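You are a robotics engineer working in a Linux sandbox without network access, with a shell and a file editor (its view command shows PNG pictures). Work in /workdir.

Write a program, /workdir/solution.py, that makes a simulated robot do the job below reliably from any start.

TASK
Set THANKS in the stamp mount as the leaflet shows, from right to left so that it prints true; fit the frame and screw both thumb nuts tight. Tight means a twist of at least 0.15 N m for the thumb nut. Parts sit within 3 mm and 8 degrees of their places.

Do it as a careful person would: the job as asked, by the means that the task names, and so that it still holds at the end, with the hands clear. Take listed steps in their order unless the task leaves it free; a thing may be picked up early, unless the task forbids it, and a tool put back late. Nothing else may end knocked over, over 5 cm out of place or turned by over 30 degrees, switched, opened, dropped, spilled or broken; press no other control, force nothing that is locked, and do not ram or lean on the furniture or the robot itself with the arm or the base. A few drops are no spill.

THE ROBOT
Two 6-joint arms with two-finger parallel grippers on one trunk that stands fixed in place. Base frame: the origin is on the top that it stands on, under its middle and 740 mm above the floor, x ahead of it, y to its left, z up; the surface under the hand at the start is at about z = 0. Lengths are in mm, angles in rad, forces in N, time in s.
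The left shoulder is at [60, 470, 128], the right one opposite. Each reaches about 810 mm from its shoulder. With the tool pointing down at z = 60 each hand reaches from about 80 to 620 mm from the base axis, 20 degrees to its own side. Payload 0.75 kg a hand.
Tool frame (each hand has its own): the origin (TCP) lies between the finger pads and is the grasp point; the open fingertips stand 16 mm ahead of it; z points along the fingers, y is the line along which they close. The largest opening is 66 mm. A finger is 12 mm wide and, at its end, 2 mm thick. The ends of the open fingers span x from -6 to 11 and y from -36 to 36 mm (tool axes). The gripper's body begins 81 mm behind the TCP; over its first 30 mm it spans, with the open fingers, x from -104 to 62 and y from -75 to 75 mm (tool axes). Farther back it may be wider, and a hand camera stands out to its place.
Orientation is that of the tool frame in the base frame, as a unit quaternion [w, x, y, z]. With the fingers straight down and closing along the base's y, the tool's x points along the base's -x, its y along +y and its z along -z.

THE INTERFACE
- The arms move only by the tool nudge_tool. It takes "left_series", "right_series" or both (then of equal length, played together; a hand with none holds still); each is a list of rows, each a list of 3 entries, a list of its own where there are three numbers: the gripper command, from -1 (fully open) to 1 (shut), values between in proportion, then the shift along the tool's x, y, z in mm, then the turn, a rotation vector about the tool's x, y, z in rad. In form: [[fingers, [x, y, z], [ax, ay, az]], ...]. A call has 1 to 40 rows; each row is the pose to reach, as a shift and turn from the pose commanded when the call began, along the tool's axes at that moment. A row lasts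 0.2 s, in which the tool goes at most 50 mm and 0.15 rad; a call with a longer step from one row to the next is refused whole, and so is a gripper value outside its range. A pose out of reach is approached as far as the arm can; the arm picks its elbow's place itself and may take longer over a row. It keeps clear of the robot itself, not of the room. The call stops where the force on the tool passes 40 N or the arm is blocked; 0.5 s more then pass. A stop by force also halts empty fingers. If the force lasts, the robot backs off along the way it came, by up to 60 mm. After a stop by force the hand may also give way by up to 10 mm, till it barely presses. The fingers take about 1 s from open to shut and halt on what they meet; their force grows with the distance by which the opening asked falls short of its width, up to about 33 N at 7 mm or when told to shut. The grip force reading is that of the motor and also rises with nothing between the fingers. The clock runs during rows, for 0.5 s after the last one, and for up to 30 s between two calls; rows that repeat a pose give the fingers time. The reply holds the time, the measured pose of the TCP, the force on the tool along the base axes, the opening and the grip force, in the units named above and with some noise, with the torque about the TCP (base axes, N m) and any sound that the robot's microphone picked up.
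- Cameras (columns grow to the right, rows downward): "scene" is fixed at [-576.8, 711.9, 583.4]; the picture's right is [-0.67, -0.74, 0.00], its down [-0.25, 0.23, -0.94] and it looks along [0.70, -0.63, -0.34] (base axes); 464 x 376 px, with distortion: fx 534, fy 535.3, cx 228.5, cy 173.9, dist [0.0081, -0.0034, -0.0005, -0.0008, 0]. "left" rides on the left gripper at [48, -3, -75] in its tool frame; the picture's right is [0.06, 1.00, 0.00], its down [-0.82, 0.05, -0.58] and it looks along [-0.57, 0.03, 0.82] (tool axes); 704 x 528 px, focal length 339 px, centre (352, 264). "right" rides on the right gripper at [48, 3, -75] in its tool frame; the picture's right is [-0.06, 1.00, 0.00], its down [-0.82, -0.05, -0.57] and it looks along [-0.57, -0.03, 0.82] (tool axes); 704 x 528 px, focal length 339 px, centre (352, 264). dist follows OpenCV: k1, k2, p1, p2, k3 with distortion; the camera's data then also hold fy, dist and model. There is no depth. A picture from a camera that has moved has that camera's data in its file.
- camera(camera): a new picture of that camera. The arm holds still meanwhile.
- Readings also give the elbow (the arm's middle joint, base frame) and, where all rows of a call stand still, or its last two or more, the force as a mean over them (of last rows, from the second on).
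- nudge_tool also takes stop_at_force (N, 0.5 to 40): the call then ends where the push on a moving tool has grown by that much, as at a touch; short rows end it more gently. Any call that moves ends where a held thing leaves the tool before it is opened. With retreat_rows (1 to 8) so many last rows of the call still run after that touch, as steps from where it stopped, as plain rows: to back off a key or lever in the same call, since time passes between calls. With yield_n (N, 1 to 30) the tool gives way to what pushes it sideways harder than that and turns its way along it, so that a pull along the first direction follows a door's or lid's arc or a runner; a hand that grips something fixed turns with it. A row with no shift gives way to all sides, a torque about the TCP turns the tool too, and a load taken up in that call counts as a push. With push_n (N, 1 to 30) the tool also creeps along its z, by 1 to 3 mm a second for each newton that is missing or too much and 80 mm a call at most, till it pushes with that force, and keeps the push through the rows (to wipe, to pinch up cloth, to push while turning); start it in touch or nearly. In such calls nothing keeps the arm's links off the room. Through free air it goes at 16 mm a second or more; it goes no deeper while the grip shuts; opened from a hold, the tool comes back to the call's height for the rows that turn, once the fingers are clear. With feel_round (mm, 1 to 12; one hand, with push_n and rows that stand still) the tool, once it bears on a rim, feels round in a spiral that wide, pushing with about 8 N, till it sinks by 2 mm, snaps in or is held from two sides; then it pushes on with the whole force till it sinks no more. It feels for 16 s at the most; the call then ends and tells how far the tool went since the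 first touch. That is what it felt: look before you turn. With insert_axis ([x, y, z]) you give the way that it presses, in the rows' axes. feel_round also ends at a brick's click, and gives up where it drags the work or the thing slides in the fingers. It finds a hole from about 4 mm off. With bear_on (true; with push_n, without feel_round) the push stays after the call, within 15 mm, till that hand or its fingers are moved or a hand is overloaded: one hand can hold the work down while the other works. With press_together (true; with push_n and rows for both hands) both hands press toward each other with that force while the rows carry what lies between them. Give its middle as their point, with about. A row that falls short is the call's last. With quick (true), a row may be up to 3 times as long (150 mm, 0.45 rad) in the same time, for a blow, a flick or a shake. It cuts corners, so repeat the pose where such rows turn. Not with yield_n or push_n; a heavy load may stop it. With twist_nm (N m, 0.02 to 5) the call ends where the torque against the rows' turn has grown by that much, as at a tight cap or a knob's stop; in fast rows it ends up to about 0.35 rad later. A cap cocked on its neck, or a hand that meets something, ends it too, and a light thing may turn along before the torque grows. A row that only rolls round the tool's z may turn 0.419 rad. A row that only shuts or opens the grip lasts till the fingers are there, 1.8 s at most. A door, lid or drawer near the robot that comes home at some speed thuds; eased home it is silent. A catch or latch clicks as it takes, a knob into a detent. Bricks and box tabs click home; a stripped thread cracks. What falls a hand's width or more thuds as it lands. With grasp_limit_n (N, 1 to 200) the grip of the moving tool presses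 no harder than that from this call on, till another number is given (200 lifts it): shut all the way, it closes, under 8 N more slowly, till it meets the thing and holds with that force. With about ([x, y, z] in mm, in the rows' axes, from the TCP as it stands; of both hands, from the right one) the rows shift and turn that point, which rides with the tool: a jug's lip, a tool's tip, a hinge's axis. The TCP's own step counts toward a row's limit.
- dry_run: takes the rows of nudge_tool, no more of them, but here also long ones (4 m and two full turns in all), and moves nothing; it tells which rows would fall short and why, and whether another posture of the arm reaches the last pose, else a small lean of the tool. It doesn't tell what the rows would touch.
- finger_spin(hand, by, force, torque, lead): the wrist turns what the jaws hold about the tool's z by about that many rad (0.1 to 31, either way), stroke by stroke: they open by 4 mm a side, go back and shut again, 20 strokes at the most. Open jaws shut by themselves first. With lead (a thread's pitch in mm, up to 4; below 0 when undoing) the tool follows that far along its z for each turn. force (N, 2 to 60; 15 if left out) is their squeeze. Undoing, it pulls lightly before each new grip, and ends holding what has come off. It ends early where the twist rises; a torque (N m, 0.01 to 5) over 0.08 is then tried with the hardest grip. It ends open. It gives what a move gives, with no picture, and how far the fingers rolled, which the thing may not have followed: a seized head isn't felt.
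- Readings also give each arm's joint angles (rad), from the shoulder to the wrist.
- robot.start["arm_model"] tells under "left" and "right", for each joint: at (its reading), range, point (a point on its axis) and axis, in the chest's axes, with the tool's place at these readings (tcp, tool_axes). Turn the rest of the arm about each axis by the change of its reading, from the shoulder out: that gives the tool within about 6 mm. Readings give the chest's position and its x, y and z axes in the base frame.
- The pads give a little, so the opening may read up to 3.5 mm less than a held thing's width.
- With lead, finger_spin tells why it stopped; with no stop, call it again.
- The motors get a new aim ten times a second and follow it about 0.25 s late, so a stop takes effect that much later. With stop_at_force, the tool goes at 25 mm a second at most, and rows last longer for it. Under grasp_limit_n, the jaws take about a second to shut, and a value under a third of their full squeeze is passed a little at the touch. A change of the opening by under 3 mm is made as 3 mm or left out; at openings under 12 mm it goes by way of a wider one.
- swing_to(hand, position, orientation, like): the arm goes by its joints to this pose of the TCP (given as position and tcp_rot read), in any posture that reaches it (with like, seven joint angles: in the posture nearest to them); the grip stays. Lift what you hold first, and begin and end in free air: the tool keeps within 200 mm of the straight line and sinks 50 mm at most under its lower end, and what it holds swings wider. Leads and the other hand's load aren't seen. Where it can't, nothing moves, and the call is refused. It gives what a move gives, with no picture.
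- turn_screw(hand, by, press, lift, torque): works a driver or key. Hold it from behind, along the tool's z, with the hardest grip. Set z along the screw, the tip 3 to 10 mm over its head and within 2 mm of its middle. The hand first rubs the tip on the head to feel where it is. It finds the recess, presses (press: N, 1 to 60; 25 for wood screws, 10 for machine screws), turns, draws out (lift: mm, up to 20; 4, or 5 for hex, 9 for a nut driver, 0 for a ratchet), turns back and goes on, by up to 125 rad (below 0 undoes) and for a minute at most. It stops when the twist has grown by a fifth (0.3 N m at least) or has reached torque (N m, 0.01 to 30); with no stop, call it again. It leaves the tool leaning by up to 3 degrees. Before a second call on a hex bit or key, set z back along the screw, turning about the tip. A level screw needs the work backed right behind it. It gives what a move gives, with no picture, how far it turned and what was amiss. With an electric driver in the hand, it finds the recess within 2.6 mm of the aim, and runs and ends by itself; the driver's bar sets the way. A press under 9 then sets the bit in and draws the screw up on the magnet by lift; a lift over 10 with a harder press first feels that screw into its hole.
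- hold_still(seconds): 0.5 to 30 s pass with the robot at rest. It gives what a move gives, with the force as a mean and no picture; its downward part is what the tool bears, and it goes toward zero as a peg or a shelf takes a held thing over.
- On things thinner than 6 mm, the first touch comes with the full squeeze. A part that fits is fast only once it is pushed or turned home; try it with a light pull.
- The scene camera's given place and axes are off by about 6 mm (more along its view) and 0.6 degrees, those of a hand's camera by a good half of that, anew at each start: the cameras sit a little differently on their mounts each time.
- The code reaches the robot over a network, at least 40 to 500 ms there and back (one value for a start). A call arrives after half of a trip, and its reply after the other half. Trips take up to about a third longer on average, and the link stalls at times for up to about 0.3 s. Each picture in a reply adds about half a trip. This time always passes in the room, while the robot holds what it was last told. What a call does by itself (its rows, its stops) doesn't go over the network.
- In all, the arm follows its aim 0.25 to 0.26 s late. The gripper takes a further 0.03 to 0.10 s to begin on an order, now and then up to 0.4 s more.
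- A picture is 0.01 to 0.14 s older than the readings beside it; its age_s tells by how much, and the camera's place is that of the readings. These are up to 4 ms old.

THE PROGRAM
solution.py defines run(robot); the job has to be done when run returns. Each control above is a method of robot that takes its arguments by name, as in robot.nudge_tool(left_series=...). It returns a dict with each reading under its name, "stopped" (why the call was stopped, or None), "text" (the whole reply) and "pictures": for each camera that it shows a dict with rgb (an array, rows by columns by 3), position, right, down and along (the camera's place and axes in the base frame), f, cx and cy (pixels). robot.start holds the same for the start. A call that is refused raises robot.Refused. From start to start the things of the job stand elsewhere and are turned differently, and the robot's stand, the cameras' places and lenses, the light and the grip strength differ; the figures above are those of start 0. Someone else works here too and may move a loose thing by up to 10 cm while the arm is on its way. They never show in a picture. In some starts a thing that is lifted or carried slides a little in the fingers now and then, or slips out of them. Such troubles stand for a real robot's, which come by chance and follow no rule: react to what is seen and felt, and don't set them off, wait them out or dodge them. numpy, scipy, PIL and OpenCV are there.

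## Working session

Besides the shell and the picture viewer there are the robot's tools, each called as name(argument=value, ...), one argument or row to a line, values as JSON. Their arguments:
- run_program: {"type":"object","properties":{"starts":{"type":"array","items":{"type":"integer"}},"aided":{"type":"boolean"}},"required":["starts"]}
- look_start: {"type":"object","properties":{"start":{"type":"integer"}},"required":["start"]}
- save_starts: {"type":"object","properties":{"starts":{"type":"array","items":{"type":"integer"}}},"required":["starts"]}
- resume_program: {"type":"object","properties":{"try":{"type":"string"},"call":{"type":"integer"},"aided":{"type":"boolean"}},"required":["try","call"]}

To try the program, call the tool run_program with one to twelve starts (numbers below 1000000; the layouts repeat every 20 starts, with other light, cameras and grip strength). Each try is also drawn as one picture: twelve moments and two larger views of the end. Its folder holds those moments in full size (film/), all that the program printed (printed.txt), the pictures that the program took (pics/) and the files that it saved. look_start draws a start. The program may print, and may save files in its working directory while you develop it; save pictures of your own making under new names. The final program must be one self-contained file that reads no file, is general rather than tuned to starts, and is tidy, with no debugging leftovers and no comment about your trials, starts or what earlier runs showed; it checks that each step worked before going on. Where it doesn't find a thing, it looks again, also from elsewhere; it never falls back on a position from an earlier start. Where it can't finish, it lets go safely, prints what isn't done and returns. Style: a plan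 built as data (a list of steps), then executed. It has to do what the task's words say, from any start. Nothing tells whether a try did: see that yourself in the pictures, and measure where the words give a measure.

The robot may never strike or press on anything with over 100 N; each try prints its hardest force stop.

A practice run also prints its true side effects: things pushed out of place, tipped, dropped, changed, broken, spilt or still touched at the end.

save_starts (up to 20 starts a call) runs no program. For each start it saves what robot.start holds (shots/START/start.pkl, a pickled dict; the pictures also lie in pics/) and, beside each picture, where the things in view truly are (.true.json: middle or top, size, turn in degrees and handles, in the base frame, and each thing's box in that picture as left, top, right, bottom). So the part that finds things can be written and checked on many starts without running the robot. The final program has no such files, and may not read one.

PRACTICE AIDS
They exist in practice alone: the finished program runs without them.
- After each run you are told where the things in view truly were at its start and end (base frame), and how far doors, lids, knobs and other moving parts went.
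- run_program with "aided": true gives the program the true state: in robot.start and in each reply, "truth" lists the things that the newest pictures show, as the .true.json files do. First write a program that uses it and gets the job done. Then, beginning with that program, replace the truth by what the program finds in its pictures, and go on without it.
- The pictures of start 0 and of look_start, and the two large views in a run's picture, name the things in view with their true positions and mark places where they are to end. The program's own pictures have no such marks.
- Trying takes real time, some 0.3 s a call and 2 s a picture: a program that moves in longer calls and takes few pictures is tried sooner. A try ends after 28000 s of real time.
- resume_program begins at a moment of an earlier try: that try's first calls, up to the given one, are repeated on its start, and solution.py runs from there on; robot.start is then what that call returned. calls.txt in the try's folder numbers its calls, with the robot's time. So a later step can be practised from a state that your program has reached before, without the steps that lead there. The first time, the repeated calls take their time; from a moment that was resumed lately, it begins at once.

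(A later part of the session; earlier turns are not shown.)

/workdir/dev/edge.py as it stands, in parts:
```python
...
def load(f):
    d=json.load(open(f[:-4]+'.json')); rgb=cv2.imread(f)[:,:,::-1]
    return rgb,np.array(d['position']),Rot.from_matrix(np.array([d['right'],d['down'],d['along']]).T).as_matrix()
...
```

```bash
cd /workdir && cat src/e_find.py dev/lib.py dev/t_sight.py && cat solution.py | head -120
```

```text
# ---------------------------------------------------------------- finding the things

def tints(image):
    """How far each pixel leans to red (above 0) or brass (below 0), and how warm its colour is."""
    red, green, blue = image.transpose(2, 0, 1)
    light = image.mean(2) + 8
    return ((red + blue) / 2 - green) / light, (red - blue) / light


def normalised(patches):
    flat = patches.reshape(*patches.shape[:-2], -1)
    return unit(flat - flat.mean(-1, keepdims=True))


def letter_patterns():
    """Each letter at each of LETTER_YAWS, half a mm a pixel, drawn about its centre of area; and those centres."""
    patterns, centres = [], []
    for outlines in LETTERS.values():
        areas = [cv2.moments(outline.astype(np.float32)) for outline in outlines]
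        signs = [1] + [-1] * (len(areas) - 1)
        total = [sum(sign * area[key] for sign, area in zip(signs, areas)) for key in ("m10", "m01", "m00")]
        centres.append(np.array([total[0], total[1], 0]) / total[2])
        for yaw in LETTER_YAWS:
            drawing = np.zeros((196, 196), np.float32)
            turned = [(outline - centres[-1][:2]) @ spin((0, 0, yaw))[:2, :2].T for outline in outlines]
            cv2.fillPoly(drawing, [(outline[:, ::-1] * 8 + 97.5).round().astype(np.int32) for outline in turned], 1)
            patterns.append(cv2.resize(cv2.GaussianBlur(drawing, (0, 0), 5), (49, 49), interpolation=cv2.INTER_AREA))
    return normalised(np.array(patterns)), dict(zip(LETTERS, centres))


LETTER_YAWS = np.arange(72) * 2 * np.pi / 72
PATTERNS, INK_CENTRES = letter_patterns()


def patch(view, image, middle, reach, step):
    """The picture as it lies on a level plane round a point; rows run along x and columns along y."""
    steps = around(reach, step)
    points = middle + grid(steps, steps, [0]).reshape(len(steps), len(steps), 3)
    return sample(image, view.project(points)), view.sees(points)


def blobs(view, mask, z, smallest, largest):
    """The middles, taken at height z, of the mask's patches whose area in mm² lies in that range."""
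    _, _, stats, middles = cv2.connectedComponentsWithStats((mask & view.free).astype(np.uint8))
    for pixels, middle in zip(stats[1:, cv2.CC_STAT_AREA], middles[1:]):
        if pixels >= 25:
            point, a, b = (view.ground(middle + step, z) for step in ((0, 0), (1, 0), (0, 1)))
            if smallest < pixels * norm(np.cross(a - point, b - point)) < largest and norm(point - view.camera[:3, 3]) < 480:
                yield point


class Sighting:
    """A loose thing seen in one picture: for each kind that it may be, how well that fits and how it would lie."""

    def __init__(self, view, point, scores, places):
        self.view, self.point, self.scores, self.places = view, point, scores, places
        self.kind = max(scores, key=scores.get)


def sightings(view):
    lean, warmth = tints(view.image)
    found = []
    for point in blobs(view, lean > 0.22, LETTER_TOP - 0.7, 70, 380):
        wide, seen = patch(view, np.clip(lean, 0, 0.6) * view.image.mean(2) ** 0.5, point, 13.5, 0.5)
        if seen[8:-8, 8:-8].all():
            shifted = np.lib.stride_tricks.sliding_window_view(wide, (49, 49))
            match = (normalised(shifted).reshape(49, -1) @ PATTERNS.T).reshape(7, 7, len(LETTERS), -1)
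            scores, places = {}, {}
            for k, letter in enumerate(LETTERS):
                i, j, turn = np.unravel_index(match[:, :, k].argmax(), (7, 7, len(LETTER_YAWS)))
                scores[letter] = match[i, j, k, turn]
                ink = upright((point[0] + (i - 3) / 2, point[1] + (j - 3) / 2, 0), LETTER_YAWS[turn])
                places[letter] = ink @ pose(-INK_CENTRES[letter])
            found.append(Sighting(view, point, scores, places))
    brass = (lean < -0.13) & (warmth > 0.75)
    for point in blobs(view, cv2.morphologyEx(brass.astype(np.uint8), cv2.MORPH_CLOSE, np.ones((5, 5))) > 0, 6.5, 400, 1100):
        if patch(view, lean, point, 10, 5)[1].all():
            fit = view.refine(SHAPES["nut"], pose((point[0], point[1], 0)), (4, 4, 3, 0.01, 0.01, 0.001))
            found.append(Sighting(view, point, {"nut": fit.share}, {"nut": fit.place}))
    return found
import glob
for _f in sorted(glob.glob('/workdir/src/[a-z]_*.py')): exec(compile(open(_f).read(),_f,'exec'))
import pickle,json
class FakeRobot:
    def __init__(s,start): s.start=start
exec(open('/workdir/dev/lib.py').read())
import time
ok=bad=0
for s in range(20):
    st=pickle.load(open(f'shots/{s}/start.pkl','rb'))
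    for h in('left','right'):
        H=Hand(FakeRobot(st),h); v=View(H,st['pictures'][h],H.joints,66); t0=time.time()
        tr=json.load(open(f'shots/{s}/pics/000_{h}.true.json'))['things']; out=[]
        for g in sightings(v):
            c=[t for t in tr if ('block' in t['name'])==(g.kind!='nut') and ('block' in t['name'] or 'nut' in t['name'])]
            c=min(c,key=lambda t:norm(g.point[:2]-t['centre'][:2])) if c else None
            sc=sorted(g.scores.values())[::-1]+[0]
            nm='?' if c is None or norm(g.point[:2]-c['centre'][:2])>40 else c['name'][7].upper() if 'block' in c['name'] else 'nut'
            dy=0 if nm in('?','nut') else (np.degrees(yaw_of(g.places[nm]))-c['yaw']+180)%360-180
            out.append(f"{g.kind}{'' if nm==g.kind else '!='+nm} {sc[0]:.2f}/{sc[1]:.2f} {dy:.0f}"+(f' @{g.point[0]:.0f}' if nm=='?' else ''))
        print(s,h[0],f'{time.time()-t0:.1f}s',' | '.join(out))
import numpy as np, pickle, time, cv2
from scipy.spatial.transform import Rotation as Rot
def qR(q): return Rot.from_quat([q[1],q[2],q[3],q[0]]).as_matrix()
DOWN=np.array([[-1.,0,0],[0,1,0],[0,0,-1]])
def Rz(a): return Rot.from_rotvec([0,0,a]).as_matrix()
def Ry(a): return Rot.from_rotvec([0,a,0]).as_matrix()
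def Rx(a): return Rot.from_rotvec([a,0,0]).as_matrix()
class B:
    def __init__(s,robot):
        s.r=robot; s.last=robot.start; s.g={'left':-1,'right':-1}; s.log=[]; s.truth=robot.start.get('truth')
    def pose(s,h): return np.array(s.last[h+'_position'],float), qR(s.last[h+'_tcp_rot'])
    def note(s,kind,rep,**kw):
        s.last={**s.last,**rep}
        if rep.get('truth'): s.truth=rep['truth']
        s.log.append((kind,kw,rep))
    def nudge(s,h,rows,**kw):
        rep=s.r.nudge_tool(**{h+'_series':rows},**kw); s.note('nudge',rep,h=h,rows=rows,**kw); return rep
    def go(s,h,p,R,g=None,step=30,**kw):
        p0,R0=s.pose(h)
        if g is not None: s.g[h]=g
        d=R0.T@(np.array(p,float)-p0); w=Rot.from_matrix(R0.T@R).as_rotvec()
        n=int(max(1,np.ceil(np.linalg.norm(d)/step),np.ceil(np.linalg.norm(w)/0.12)))
        rows=[[s.g[h],(d*k/n).tolist(),(w*k/n).tolist()] for k in range(1,n+1)]
        rows+=[rows[-1]]
        rep=s.nudge(h,rows,**kw)
        p1,R1=s.pose(h)
        print('go',h,np.round(p,1),'err',np.round(p1-p,1),np.round(np.degrees(Rot.from_matrix(R1@R.T).as_rotvec()),2),'F',rep[h+'_ft_force'],rep['stopped'],'t',rep['time_s'],list(rep.get('pictures',{})))
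        return rep
    def cam(s,c):
        rep=s.r.camera(camera=c); s.note('cam',rep,c=c); return rep
    def save(s): pickle.dump(s.log,open('log.pkl','wb'))
import numpy as np
from scipy.spatial.transform import Rotation as Rot
def qR(q): return Rot.from_quat([q[1],q[2],q[3],q[0]]).as_matrix()
J6=[0,1,3,4,5,6]
class Kin:
    def __init__(s,m,chest=(0,0,128)):
        s.at=np.array(m['at'])[J6]; s.pt=np.array(m['point'])[J6]+chest; s.ax=np.array(m['axis'])[J6]; s.ax/=np.linalg.norm(s.ax,axis=1,keepdims=True)
        s.p=np.array(m['tcp'])+chest; s.R=Rot.from_matrix(np.array(m['tool_axes']).T).as_matrix()
    def fk(s,q,jac=False):
        R=np.eye(3);t=np.zeros(3);A=[];P=[]
        for a,p,d in zip(s.ax,s.pt,q-s.at):
            A.append(R@a);P.append(R@p+t); r=Rot.from_rotvec(a*d).as_matrix(); t=R@(p-r@p)+t; R=R@r
        p=R@s.p+t
        if jac: A=np.array(A); return p,R@s.R,np.vstack([np.cross(A,p-np.array(P)).T,A.T])
        return p,R@s.R
    def ik(s,p,R,q):
        q=q.copy()
        for _ in range(20):
            p0,R0,J=s.fk(q,True); e=np.r_[p-p0,Rot.from_matrix(R@R0.T).as_rotvec()]; d=np.linalg.solve(J,e); q+=d/max(1,abs(d).max()/0.4)
            if abs(d).max()<1e-7: break
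        return q
class C(B):
    def __init__(s,robot):
        super().__init__(robot); s.cmd={h:s.pose(h) for h in('left','right')}
        s.K={h:Kin(robot.start['arm_model'][h]) for h in s.cmd}
    def q(s,h): return np.array(s.last[h+'_joint angles'])[J6]
    def play(s,h,poses,tag=None,**kw):
        p0,R0=s.cmd[h]
        rows=[[s.g[h],(R0.T@(p-p0)).tolist(),Rot.from_matrix(R0.T@R).as_rotvec().tolist()] for p,R in poses]
        rep=s.r.nudge_tool(**{h+'_series':rows},**kw); s.cmd[h]=poses[-1]; s.note('nudge',rep,h=h,cmd=poses[-1],tag=tag)
        if 'short' in rep['text'] or rep['stopped']: print('ANOMALY',rep['stopped'],[l for l in rep['text'].split('\n') if 'short' in l]); s.cmd[h]=s.pose(h)
        return rep
    def to(s,h,p,R,g=None,step=30,hold=1,**kw):
        p0,R0=s.cmd[h]; p=np.array(p,float)
        if g is not None: s.g[h]=g
        d=p-p0; w=Rot.from_matrix(R@R0.T).as_rotvec()
        n=int(max(1,np.ceil(np.linalg.norm(d)/step),np.ceil(np.linalg.norm(w)/0.12)))
        P=[(p0+d*k/n,Rot.from_rotvec(w*k/n).as_matrix()@R0) for k in range(1,n+1)]
        return s.play(h,P+[P[-1]]*hold,**kw)
    def thing(s,name): return [t for t in s.truth if t['name']==name]
def run(robot):
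    b=C(robot); h='right'; Y=Rz(np.pi/2)@DOWN; P=np.array([335,-100,90.]); K=b.K[h]
    def pr(t,r,qc): print(t,r['time_s'],r['right_position'],np.round((np.array(r['right_joint angles'])[J6]-q0)*1000).astype(int),'cmd',np.round((qc-q0)*1000).astype(int),r['right_ft_force'],r['right_moment'])
    b.to('left',[250,330,250],DOWN)
    r=b.to(h,P,Y); q0=K.ik(P,Y,b.q(h)); pr('arr',r,q0)
    for k in range(6): pr('null',b.play(h,[(P,Y)]),q0)
    for k in range(5): pr('hold',robot.hold_still(seconds=0.5),q0)
    for k in range(4): pr('null4',b.play(h,[(P,Y)]*4),q0)
    for j,seq in ((1,[10,20,30,34,38,42,20,0,-10,-14,-18,-22,0]),(2,[6,10,14,18,10,4,0,-4,-8,-12,0]),(4,[4,8,12,16,8,4,0,-4,-8,-12,0]),(0,[2,4,6,8,4,0,-2,-4,0]),(3,[3,6,9,12,6,3,0,-3,-6,0])):
        for a in seq:
            q=q0.copy(); q[j]+=a/1000; pr(f'j{j}',b.play(h,[K.fk(q)]*2),q)
```

View /workdir/start0/pics/000_scene.png

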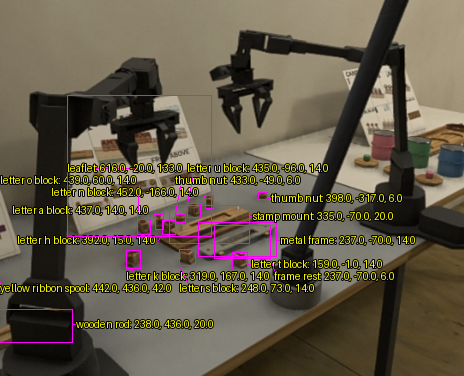

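View /workdir/start0/pics/000_right.png

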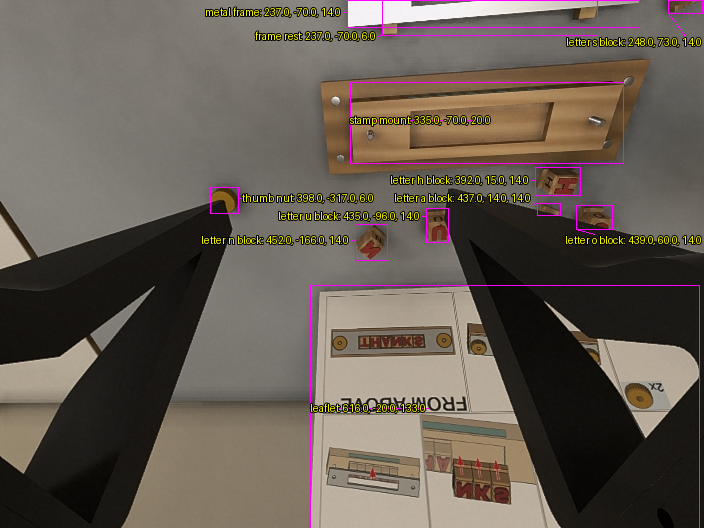

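```bash
cd /workdir && cat dev/layouts.py && python3 dev/layouts.py && ls runs/* | head -80; cat shots/0/pics/000_right.true.json | head -60
```

```text
import json,glob,pickle
for s in range(20):
    T={}
    for c in ['left','right','scene']:
        d=json.load(open(f'shots/{s}/pics/000_{c}.true.json'))
        for t in d['things']:
            T[(t['name'],tuple(t['centre']))]=t
    st=pickle.load(open(f'shots/{s}/start.pkl','rb'))
    print('==',s,st['left_position'],st['right_position'],st['chest position'],st['pictures']['scene']['position'], st['pictures']['left']['f'],st['pictures']['right']['f'], st['arm_model']['left']['point'][1])
    print('   '+'; '.join(f"{t['name'].replace('letter ','').replace(' block','')} {[int(x) for x in t['centre']]} {int(t['yaw'])}" + (f" {t['size']}" if t['name'] in('stamp mount','metal frame','frame rest','letter t block','thumb nut') else '')+(f" tilt{t['tilt']}" if t['tilt'] else '') for t in T.values()))
== 0 [336.6, 111.7, 216.0] [312.4, -167.4, 256.6] [0.1, 0.1, 128.1] [-576.8  711.9  583.4] 339.0 339.0 [60.0, 470.0, 0.0]
   t [159, -1, 14] 92 [19.0, 30.0, 28.0]; h [392, 15, 14] 175; a [437, 14, 14] 64; n [452, -166, 14] 43; k [319, 167, 14] 24; s [248, 73, 14] -71; metal frame [237, -70, 14] -90 [212.0, 42.0, 4.0]; thumb nut [433, -49, 6] 167 [26.0, 26.0, 11.0]; thumb nut [398, -317, 6] -98 [26.0, 26.0, 11.0]; o [439, 60, 14] -94; stamp mount [335, -70, 20] -90 [216.0, 50.0, 40.0]; u [435, -96, 14] -87; frame rest [237, -70, 6] -90 [160.0, 56.0, 12.0]; leaflet [616, -20, 133] -89; wooden rod [238, 436, 20] 90 tilt90; yellow ribbon spool [442, 436, 42] 0 tilt90
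== 1 [331.8, 124.8, 216.1] [325.7, -139.0, 216.5] [-0.2, 0.3, 127.9] [-325.5  442.9  482.5] 339.0 339.0 [60.0, 470.0, 0.0]
   t [387, -154, 14] -12 [19.0, 30.0, 28.0]; h [97, -214, 14] -45; a [414, -37, 14] -71; n [251, -335, 14] -157; k [378, 164, 14] -23; s [86, 2, 14] -49; metal frame [185, -86, 14] -88 [212.0, 42.0, 4.0]; thumb nut [164, 128, 6] 116 [26.0, 26.0, 11.0]; thumb nut [195, 67, 6] -17 [26.0, 26.0, 11.0]; o [389, 60, 14] -94; u [385, -96, 14] -87; stamp mount [285, -70, 20] -90 [216.0, 50.0, 40.0]; frame rest [185, -86, 6] -88 [160.0, 56.0, 12.0]; leaflet [573, -132, 133] -90; yellow ribbon spool [392, 436, 42] 0 tilt90
== 2 [336.3, 112.1, 216.9] [337.6, -105.1, 216.1] [0.1, 0.0, 128.2] [-237.6  570.2  450.2] 339.0 339.0 [60.0, 470.0, 0.0]
   t [405, 144, 14] 99 [19.0, 30.0, 28.0]; h [502, -311, 14] 65; a [164, 9, 14] 142; n [368, -383, 14] -108; k [392, 64, 14] 54; s [397, 203, 14] 45; metal frame [241, -117, 14] -90 [212.0, 42.0, 4.0]; thumb nut [155, 70, 6] 95 [26.0, 26.0, 11.0]; thumb nut [427, -10, 6] 83 [26.0, 26.0, 11.0]; stamp mount [335, -70, 20] -90 [216.0, 50.0, 40.0]; u [435, -96, 14] -87; o [439, 60, 14] -94; frame rest [241, -117, 6] -90 [160.0, 56.0, 12.0]; leaflet [584, 17, 133] -91; wooden rod [238, 436, 20] 90 tilt90; rod rest [238, 433, 11] -90
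== 3 [351.1, 48.6, 215.3] [299.6, -188.1, 276.3] [-0.0, 0.1, 128.0] [124.7 684.7 403.8] 339.0 339.0 [60.0, 470.0, 0.0]
   t [249, 147, 14] 49 [19.0, 30.0, 28.0]; h [286, -309, 14] 45; a [443, -146, 14] -134; n [387, -350, 14] 82; k [394, 3, 14] 159; s [237, -225, 14] -171; metal frame [237, -70, 14] -90 [212.0, 42.0, 4.0]; thumb nut [159, 9, 6] 86 [26.0, 26.0, 11.0]; thumb nut [337, -263, 6] 27 [26.0, 26.0, 11.0]; o [439, 60, 14] -94; stamp mount [335, -70, 20] -90 [216.0, 50.0, 40.0]; u [435, -96, 14] -87; frame rest [237, -70, 6] -90 [160.0, 56.0, 12.0]; leaflet [602, -64, 133] -96
== 4 [396.9, 470.3, 282.3] [287.6, -304.3, 287.9] [-0.0, 0.1, 127.9] [-342.5 -598.6  434.2] 339.0 339.0 [60.0, 470.0, 0.0]
   t [152, -215, 14] 7 [19.0, 30.0, 28.0]; h [439, -149, 14] -151; a [419, -210, 14] -41; n [468, -50, 14] -169; k [259, -196, 14] -130; s [466, 10, 14] -140; metal frame [248, 37, 14] -97 [212.0, 42.0, 4.0]; thumb nut [279, 246, 6] 130 [26.0, 26.0, 11.0]; thumb nut [472, -258, 6] 174 [26.0, 26.0, 11.0]; red ribbon spool [442, 488, 42] 0 tilt90; yellow ribbon spool [442, 436, 42] 0 tilt90; blue ribbon spool [442, 540, 42] 0 tilt90; green ribbon spool [442, 592, 42] 0 tilt90; dispenser cradle [335, 540, 29] -90; spool rest [442, 540, 18] -90; orange ribbon spool [442, 644, 42] 0 tilt90
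== 5 [282.4, 66.4, 274.4] [333.9, -252.8, 274.8] [-0.1, -0.0, 128.1] [-379.9  479.7  323.2] 339.0 339.0 [60.0, 470.0, 0.0]
   t [386, -220, 14] 168 [19.0, 30.0, 28.0]; h [114, -263, 14] 47; a [323, 102, 14] -115; n [380, -390, 14] -131; k [362, 173, 14] -25; s [181, -356, 14] 85; metal frame [191, -96, 14] -92 [212.0, 42.0, 4.0]; thumb nut [126, -79, 6] 127 [26.0, 26.0, 11.0]; thumb nut [266, -311, 6] 53 [26.0, 26.0, 11.0]; u [385, -146, 14] -87; o [389, 10, 14] -94; leaflet [535, -140, 133] -89; stamp mount [285, -120, 20] -90 [216.0, 50.0, 40.0]; frame rest [191, -96, 6] -92 [160.0, 56.0, 12.0]; wooden rod [188, 386, 20] 90 tilt90; yellow ribbon spool [392, 386, 42] 0 tilt90
== 6 [346.2, 76.2, 216.1] [289.6, -203.7, 279.5] [-0.2, 0.1, 128.0] [ 119.5 -866.5  328.5] 339.0 339.0 [60.0, 470.0, 0.0]
   t [477, -35, 14] -10 [19.0, 30.0, 28.0]; h [439, -192, 14] -152; a [182, 115, 14] 112; n [264, -263, 14] 112; k [159, 61, 14] -57; s [385, -244, 14] 102; metal frame [231, -37, 14] -89 [212.0, 42.0, 4.0]; thumb nut [175, -153, 6] -123 [26.0, 26.0, 11.0]; thumb nut [153, -213, 6] -69 [26.0, 26.0, 11.0]; o [439, 60, 14] -94; stamp mount [335, -70, 20] -90 [216.0, 50.0, 40.0]; frame rest [231, -37, 6] -89 [160.0, 56.0, 12.0]; u [435, -96, 14] -87; leaflet [613, -81, 133] -90; wooden rod [238, 436, 20] 90 tilt90; yellow ribbon spool [442, 436, 42] 0 tilt90
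== 7 [343.8, 86.1, 215.3] [312.3, -167.7, 260.3] [-0.1, 0.2, 127.9] [-522.1  717.4  557.1] 339.0 339.0 [60.0, 470.0, 0.0]
   t [421, 111, 14] -15 [19.0, 30.0, 28.0]; h [404, -290, 14] -138; a [283, 106, 14] 169; n [541, -308, 14] -50; k [385, -66, 14] -2; s [405, -13, 14] 7; metal frame [200, -55, 14] -112 [212.0, 42.0, 4.0]; thumb nut [466, -10, 6] 138 [26.0, 26.0, 11.0]; thumb nut [326, -269, 6] 19 [26.0, 26.0, 11.0]; o [439, 60, 14] -94; stamp mount [335, -70, 20] -90 [216.0, 50.0, 40.0]; u [435, -96, 14] -87; frame rest [200, -55, 6] -112 [160.0, 56.0, 12.0]; leaflet [620, -46, 133] -92; wooden rod [238, 436, 20] 90 tilt90; yellow ribbon spool [442, 436, 42] 0 tilt90
== 8 [396.4, 470.9, 275.8] [373.6, -467.8, 281.3] [-0.1, -0.0, 127.8] [  83.  -915.1  500.1] 339.0 339.0 [60.0, 470.0, 0.0]
   t [97, -237, 14] 42 [19.0, 30.0, 28.0]; h [477, -344, 14] 96; a [253, 62, 14] 20; n [151, -349, 14] 124; k [366, -76, 14] 159; s [282, -325, 14] -29; metal frame [176, -133, 14] -92 [212.0, 42.0, 4.0]; thumb nut [75, -76, 6] 138 [26.0, 26.0, 11.0]; thumb nut [398, -346, 6] 121 [26.0, 26.0, 11.0]; blue ribbon spool [392, 490, 42] 0 tilt90; red ribbon spool [392, 438, 42] 0 tilt90; green ribbon spool [392, 542, 42] 0 tilt90; yellow ribbon spool [392, 386, 42] 0 tilt90; leaflet [569, 490, 133] -90; orange ribbon spool [392, 594, 42] 0 tilt90; spool rest [392, 490, 18] -90
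== 9 [330.4, 127.5, 216.4] [321.4, -149.5, 273.2] [0.1, 0.0, 128.0] [-225.   534.4  413.2] 339.0 339.0 [60.0, 470.0, 0.0]
   t [459, -189, 14] 70 [19.0, 30.0, 28.0]; h [272, -288, 14] 91; a [404, 193, 14] -16; n [367, -288, 14] 12; k [382, 115, 14] 125; s [410, -323, 14] -153; metal frame [236, -74, 14] -93 [212.0, 42.0, 4.0]; thumb nut [295, 106, 6] 61 [26.0, 26.0, 11.0]; thumb nut [115, -184, 6] 156 [26.0, 26.0, 11.0]; o [439, 60, 14] -94; stamp mount [335, -70, 20] -90 [216.0, 50.0, 40.0]; u [435, -96, 14] -87; frame rest [236, -74, 6] -93 [160.0, 56.0, 12.0]; leaflet [616, -32, 133] -94; yellow ribbon spool [442, 436, 42] 0 tilt90; rod rest [238, 433, 11] -90
== 10 [396.8, 470.8, 292.0] [315.5, -317.5, 296.7] [-0.0, -0.2, 128.0] [ 148.  -844.9  422.7] 339.0 339.0 [60.0, 470.0, 0.0]
   t [253, -362, 14] -126 [19.0, 30.0, 28.0]; h [396, -100, 14] 3; a [223, 152, 14] 112; n [340, -277, 14] 98; k [115, 12, 14] 20; metal frame [214, -85, 14] -93 [212.0, 42.0, 4.0]; thumb nut [376, 200, 6] -165 [26.0, 26.0, 11.0]; thumb nut [265, -259, 6] 41 [26.0, 26.0, 11.0]; red ribbon spool [442, 488, 42] 0 tilt90; yellow ribbon spool [442, 436, 42] 0 tilt90; blue ribbon spool [442, 540, 42] 0 tilt90; green ribbon spool [442, 592, 42] 0 tilt90; dispenser cradle [335, 540, 29] -90; spool rest [442, 540, 18] -90; leaflet [619, 540, 133] -90; orange ribbon spool [442, 644, 42] 0 tilt90
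== 11 [352.6, 37.4, 215.2] [340.1, -321.8, 247.5] [-0.2, 0.1, 127.9] [-206.7  515.1  480.4] 339.0 339.0 [60.0, 470.0, 0.0]
   t [428, -280, 14] -159 [19.0, 30.0, 28.0]; h [479, -259, 14] 71; a [272, 106, 14] -71; n [416, -39, 14] -26; k [448, -152, 14] -10; s [110, -117, 14] 25; metal frame [246, -75, 14] -92 [212.0, 42.0, 4.0]; thumb nut [471, 142, 6] 24 [26.0, 26.0, 11.0]; thumb nut [173, -280, 6] 149 [26.0, 26.0, 11.0]; o [439, 60, 14] -94; stamp mount [335, -70, 20] -90 [216.0, 50.0, 40.0]; u [435, -96, 14] -87; frame rest [246, -75, 6] -92 [160.0, 56.0, 12.0]; leaflet [624, -92, 133] -93
== 12 [290.3, -5.4, 215.6] [310.6, -280.7, 304.6] [0.0, 0.0, 128.0] [-618.4  702.9  352.1] 339.0 339.0 [60.0, 470.0, 0.0]
   t [359, 3, 14] 98 [19.0, 30.0, 28.0]; h [388, 51, 14] -136; a [439, 82, 14] 141; n [245, -367, 14] -62; k [387, -99, 14] -149; s [403, -328, 14] -74; metal frame [153, -144, 14] -115 [212.0, 42.0, 4.0]; thumb nut [272, 53, 6] 164 [26.0, 26.0, 11.0]; thumb nut [335, -436, 6] 108 [26.0, 26.0, 11.0]; o [389, -40, 14] -94; stamp mount [285, -170, 20] -90 [216.0, 50.0, 40.0]; frame rest [153, -144, 6] -115 [160.0, 56.0, 12.0]; u [385, -196, 14] -87; leaflet [575, -215, 133] -88; wooden rod [188, 336, 20] 90 tilt90; yellow ribbon spool [392, 336, 42] 0 tilt90
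== 13 [343.2, 87.8, 216.2] [368.3, -198.3, 217.0] [0.0, 0.1, 128.0] [-570.4  700.6  651.8] 339.0 339.0 [60.0, 470.0, 0.0]
   t [420, 134, 14] 73 [19.0, 30.0, 28.0]; h [385, 92, 14] -90; a [232, 166, 14] 159; n [236, -322, 14] -7; k [114, -6, 14] 34; s [431, -293, 14] 66; metal frame [230, -92, 14] -96 [212.0, 42.0, 4.0]; thumb nut [264, 84, 6] 71 [26.0, 26.0, 11.0]; thumb nut [360, -376, 6] 104 [26.0, 26.0, 11.0]; o [439, 60, 14] -94; u [435, -96, 14] -87; stamp mount [335, -70, 20] -90 [216.0, 50.0, 40.0]; frame rest [230, -92, 6] -96 [160.0, 56.0, 12.0]; leaflet [580, -72, 133] -90; wooden rod [238, 436, 20] 90 tilt90; yellow ribbon spool [442, 436, 42] 0 tilt90
== 14 [351.4, 46.6, 215.6] [328.6, -325.1, 247.8] [0.1, -0.0, 128.0] [-219.3  481.4  412.5] 339.0 339.0 [60.0, 470.0, 0.0]
   t [294, 119, 14] 31 [19.0, 30.0, 28.0]; h [199, -342, 14] -161; a [442, -22, 14] -178; n [159, -193, 14] 60; k [336, -304, 14] -124; s [392, -117, 14] -8; metal frame [228, -139, 14] -89 [212.0, 42.0, 4.0]; thumb nut [152, -62, 6] -110 [26.0, 26.0, 11.0]; thumb nut [426, -261, 6] 3 [26.0, 26.0, 11.0]; o [439, 60, 14] -94; stamp mount [335, -70, 20] -90 [216.0, 50.0, 40.0]; u [435, -96, 14] -87; frame rest [228, -139, 6] -89 [160.0, 56.0, 12.0]; leaflet [601, -120, 133] -87
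== 15 [344.0, 83.8, 238.6] [311.6, -169.1, 290.4] [-0.0, -0.0, 128.1] [-290.9  557.9  419.2] 339.0 339.0 [60.0, 470.0, 0.0]
   t [381, 105, 14] 65 [19.0, 30.0, 28.0]; h [253, -341, 14] -3; a [229, 149, 14] 92; n [411, -353, 14] 130; k [438, -134, 14] -46; s [104, -158, 14] -177; metal frame [164, -62, 14] -88 [212.0, 42.0, 4.0]; thumb nut [304, -315, 6] -100 [26.0, 26.0, 11.0]; thumb nut [177, -247, 6] -67 [26.0, 26.0, 11.0]; o [389, 10, 14] -94; stamp mount [285, -120, 20] -90 [216.0, 50.0, 40.0]; u [385, -146, 14] -87; frame rest [164, -62, 6] -88 [160.0, 56.0, 12.0]; leaflet [584, -239, 133] -89; yellow ribbon spool [392, 386, 42] 0 tilt90
== 16 [337.6, 108.0, 216.2] [356.0, -218.6, 217.2] [0.0, -0.2, 128.1] [  61.7 -789.3  479.9] 339.0 339.0 [60.0, 470.0, 0.0]
   t [463, -171, 14] 170 [19.0, 30.0, 28.0]; h [375, -361, 14] 168; a [337, 255, 14] 10; n [137, -202, 14] -120; k [397, 133, 14] -13; s [261, -241, 14] 61; metal frame [237, -9, 14] -87 [212.0, 42.0, 4.0]; thumb nut [459, 131, 6] 160 [26.0, 26.0, 11.0]; thumb nut [279, -306, 6] 43 [26.0, 26.0, 11.0]; o [439, 60, 14] -94; u [435, -96, 14] -87; stamp mount [335, -70, 20] -90 [216.0, 50.0, 40.0]; frame rest [237, -9, 6] -87 [160.0, 56.0, 12.0]; leaflet [631, -37, 133] -89; wooden rod [238, 436, 20] 90 tilt90; yellow ribbon spool [442, 436, 42] 0 tilt90
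== 17 [396.4, 469.8, 264.0] [349.7, -471.9, 269.2] [-0.1, 0.1, 128.1] [-344.7  641.9  520.4] 339.0 339.0 [60.0, 470.0, 0.0]
   t [273, 40, 14] -69 [19.0, 30.0, 28.0]; h [438, -145, 14] 23; a [411, -252, 14] -2; n [165, -185, 14] -30; k [351, -336, 14] -98; s [433, -88, 14] 114; metal frame [245, -132, 14] -88 [212.0, 42.0, 4.0]; thumb nut [411, 28, 6] -103 [26.0, 26.0, 11.0]; thumb nut [458, -302, 6] 23 [26.0, 26.0, 11.0]; green ribbon spool [442, 492, 42] 0 tilt90; blue ribbon spool [442, 440, 42] 0 tilt90; orange ribbon spool [442, 544, 42] 0 tilt90; red ribbon spool [442, 388, 42] 0 tilt90; dispenser cradle [335, 440, 29] -90; spool rest [442, 440, 18] -90; yellow ribbon spool [442, 336, 42] 0 tilt90
== 18 [345.5, 80.6, 249.3] [292.2, -200.5, 289.1] [-0.0, 0.1, 127.9] [161.4 740.9 321.4] 339.0 339.0 [60.0, 470.0, 0.0]
   t [420, -247, 14] -78 [19.0, 30.0, 28.0]; h [364, -392, 14] 56; a [469, 194, 14] 176; n [185, -123, 14] -95; k [263, 139, 14] 140; s [444, -145, 14] 43; metal frame [245, -73, 14] -91 [212.0, 42.0, 4.0]; thumb nut [351, 113, 6] 6 [26.0, 26.0, 11.0]; thumb nut [268, -240, 6] -78 [26.0, 26.0, 11.0]; o [439, 60, 14] -94; stamp mount [335, -70, 20] -90 [216.0, 50.0, 40.0]; frame rest [245, -73, 6] -91 [160.0, 56.0, 12.0]; u [435, -96, 14] -87; leaflet [612, -46, 133] -91; wooden rod [238, 436, 20] 90 tilt90; yellow ribbon spool [442, 436, 42] 0 tilt90
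== 19 [346.7, 72.7, 216.7] [290.3, -203.6, 303.8] [-0.0, -0.0, 127.9] [  61.4 -773.   484.5] 339.0 339.0 [60.0, 470.0, 0.0]
   t [443, -202, 14] 130 [19.0, 30.0, 28.0]; h [428, -301, 14] 125; a [354, 187, 14] -52; n [162, -241, 14] 7; k [363, 121, 14] 15; s [457, -33, 14] 32; metal frame [231, -67, 14] -93 [212.0, 42.0, 4.0]; thumb nut [142, -123, 6] -138 [26.0, 26.0, 11.0]; thumb nut [328, -314, 6] 79 [26.0, 26.0, 11.0]; o [439, 60, 14] -94; stamp mount [335, -70, 20] -90 [216.0, 50.0, 40.0]; u [435, -96, 14] -87; frame rest [231, -67, 6] -93 [160.0, 56.0, 12.0]; leaflet [606, -100, 133] -91; wooden rod [238, 436, 20] 90 tilt90; yellow ribbon spool [442, 436, 42] 0 tilt90
runs/002_start0:
calls.txt
film
film.png
log.pkl
pics
printed.txt
solution.py

runs/003_start0:
calls.txt
film
film.png
log.pkl
pics
printed.txt
solution.py

runs/004_start18:
calls.txt
film
film.png
pics
printed.txt
solution.py

runs/005_start18:
calls.txt
film
film.png
log.pkl
pics
printed.txt
solution.py

runs/006_start3:
calls.txt
film
film.png
log.pkl
pics
printed.txt
solution.py

runs/007_start3:
calls.txt
film
film.png
pics
printed.txt
solution.py
{"time_s": 0.0, "things": [{"name": "letter t block", "centre": [159.0, -1.0, 14.0], "size": [19.0, 30.0, 28.0], "yaw": 92.0, "tilt": 0, "foot_top_z": [0.0, 29.0]}, {"name": "letter h block", "centre": [392.0, 15.0, 14.0], "size": [19.0, 30.0, 28.0], "yaw": 175.0, "tilt": 0, "foot_top_z": [0.0, 29.0], "box": [535, 167, 580, 195]}, {"name": "letter a block", "centre": [437.0, 14.0, 14.0], "size": [19.0, 30.0, 28.0], "yaw": 64.0, "tilt": 0, "foot_top_z": [0.0, 29.0], "box": [537, 203, 560, 215]}, {"name": "letter n block", "centre": [452.0, -166.0, 14.0], "size": [19.0, 30.0, 28.0], "yaw": 43.0, "tilt": 0, "foot_top_z": [0.0, 29.0], "box": [355, 224, 387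, 260]}, {"name": "letter k block", "centre": [319.0, 167.0, 14.0], "size": [19.0, 30.0, 28.0], "yaw": 24.0, "tilt": 0, "foot_top_z": [0.0, 29.0]}, {"name": "letter s block", "centre": [248.0, 73.0, 14.0], "size": [19.0, 30.0, 28.0], "yaw": -71.0, "tilt": 0, "foot_top_z": [0.0, 29.0], "box": [668, 0, 702, 13]}, {"name": "metal frame", "centre": [237.0, -70.0, 14.0], "size": [212.0, 42.0, 4.0], "yaw": -90.0, "tilt": 0, "foot_top_z": [12.0, 16.0], "box": [347, 0, 639, 27]}, {"name": "thumb nut", "centre": [433.0, -49.0, 6.0], "size": [26.0, 26.0, 11.0], "yaw": 167.0, "tilt": 0, "foot_top_z": [0.0, 11.0]}, {"name": "thumb nut", "centre": [398.0, -317.0, 6.0], "size": [26.0, 26.0, 11.0], "yaw": -98.0, "tilt": 0, "foot_top_z": [0.0, 11.0], "box": [210, 187, 238, 213]}, {"name": "letter o block", "centre": [439.0, 60.0, 14.0], "size": [19.0, 30.0, 28.0], "yaw": -94.0, "tilt": 0, "foot_top_z": [0.0, 29.0], "box": [576, 205, 612, 229]}, {"name": "stamp mount", "centre": [335.0, -70.0, 20.0], "size": [216.0, 50.0, 40.0], "yaw": -90.0, "tilt": 0, "foot_top_z": [0.0, 41.0], "box": [350, 82, 623, 163]}, {"name": "letter u block", "centre": [435.0, -96.0, 14.0], "size": [19.0, 30.0, 28.0], "yaw": -87.0, "tilt": 0, "foot_top_z": [0.0, 29.0], "box": [426, 208, 448, 242]}, {"name": "frame rest", "centre": [237.0, -70.0, 6.0], "size": [160.0, 56.0, 12.0], "yaw": -90.0, "tilt": 0, "foot_top_z": [0.0, 12.0], "box": [382, 0, 597, 35]}, {"name": "leaflet", "centre": [616.0, -20.0, 133.0], "size": [420.0, 193.0, 265.0], "yaw": -89.0, "tilt": 0, "foot_top_z": [0.0, 265.0], "box": [310, 285, 699, 528]}, {"name": "wooden rod", "centre": [238.0, 436.0, 20.0], "size": [24.0, 24.0, 184.0], "yaw": 90.0, "tilt": 90, "foot_top_z": [8.0, 32.0]}, {"name": "yellow ribbon spool", "centre": [442.0, 436.0,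 42.0], "size": [53.0, 53.0, 21.0], "yaw": 0.0, "tilt": 90, "foot_top_z": [15.0, 69.0]}]}
```

```bash
cd /workdir && cat dev/mont.py && python3 - <<'E'
import pickle,numpy as np,cv2
ims=[]
for s in (1,5,8,13):
    st=pickle.load(open(f'shots/{s}/start.pkl','rb')); p=st['pictures']['scene']
    im=cv2.resize(p['rgb'][...,::-1],None,fx=1.6,fy=1.6,interpolation=cv2.INTER_CUBIC); im=(255*(im/255.)**0.6).astype(np.uint8)
    R=np.array([p['right'],p['down'],p['along']]); 
    for z,r in((0,55),(30,55),(60,55),(100,20),(200,20),(300,20)):
        a=np.linspace(0,6.283,40); P=np.c_[r*np.cos(a),r*np.sin(a),z+0*a]; L=(P-p['position'])@R.T; uv=(p['f']*L[:,:2]/L[:,2:]+[p['cx'],p['cy']])*1.6
        cv2.polylines(im,[uv.astype(np.int32)],True,(0,255,0),1)
    ims.append(im)
cv2.imwrite('dev/m1.png',np.vstack([np.hstack(ims[:2]),np.hstack(ims[2:])]))
E
```

```text
import sys
from PIL import Image, ImageDraw
def mont(files,out,cols=3,rot=False,scale=1.0,crop=None):
    ims=[Image.open(f).convert('RGB') for f in files]
    if crop: ims=[i.crop(crop) for i in ims]
    if rot: ims=[i.rotate(180) for i in ims]
    w,h=int(max(i.size[0] for i in ims)*scale),int(max(i.size[1] for i in ims)*scale)
    M=Image.new('RGB',(w*cols,h*((len(ims)+cols-1)//cols)))
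    for k,im in enumerate(ims):
        im=im.resize((int(im.size[0]*scale),int(im.size[1]*scale)),Image.BICUBIC)
        ImageDraw.Draw(im).text((3,3),files[k].split('/')[-1],fill=(0,255,0))
        M.paste(im,((k%cols)*w,(k//cols)*h))
    M.save(out)
if __name__=='__main__':
    import argparse
    a=argparse.ArgumentParser(); a.add_argument('files',nargs='+'); a.add_argument('-o',default='/workdir/dev/m.png'); a.add_argument('-c',type=int,default=3); a.add_argument('-r',action='store_true'); a.add_argument('-s',type=float,default=1); a.add_argument('--crop')
    a=a.parse_args(); mont(a.files,a.o,a.c,a.r,a.s,tuple(map(int,a.crop.split(','))) if a.crop else None)
```

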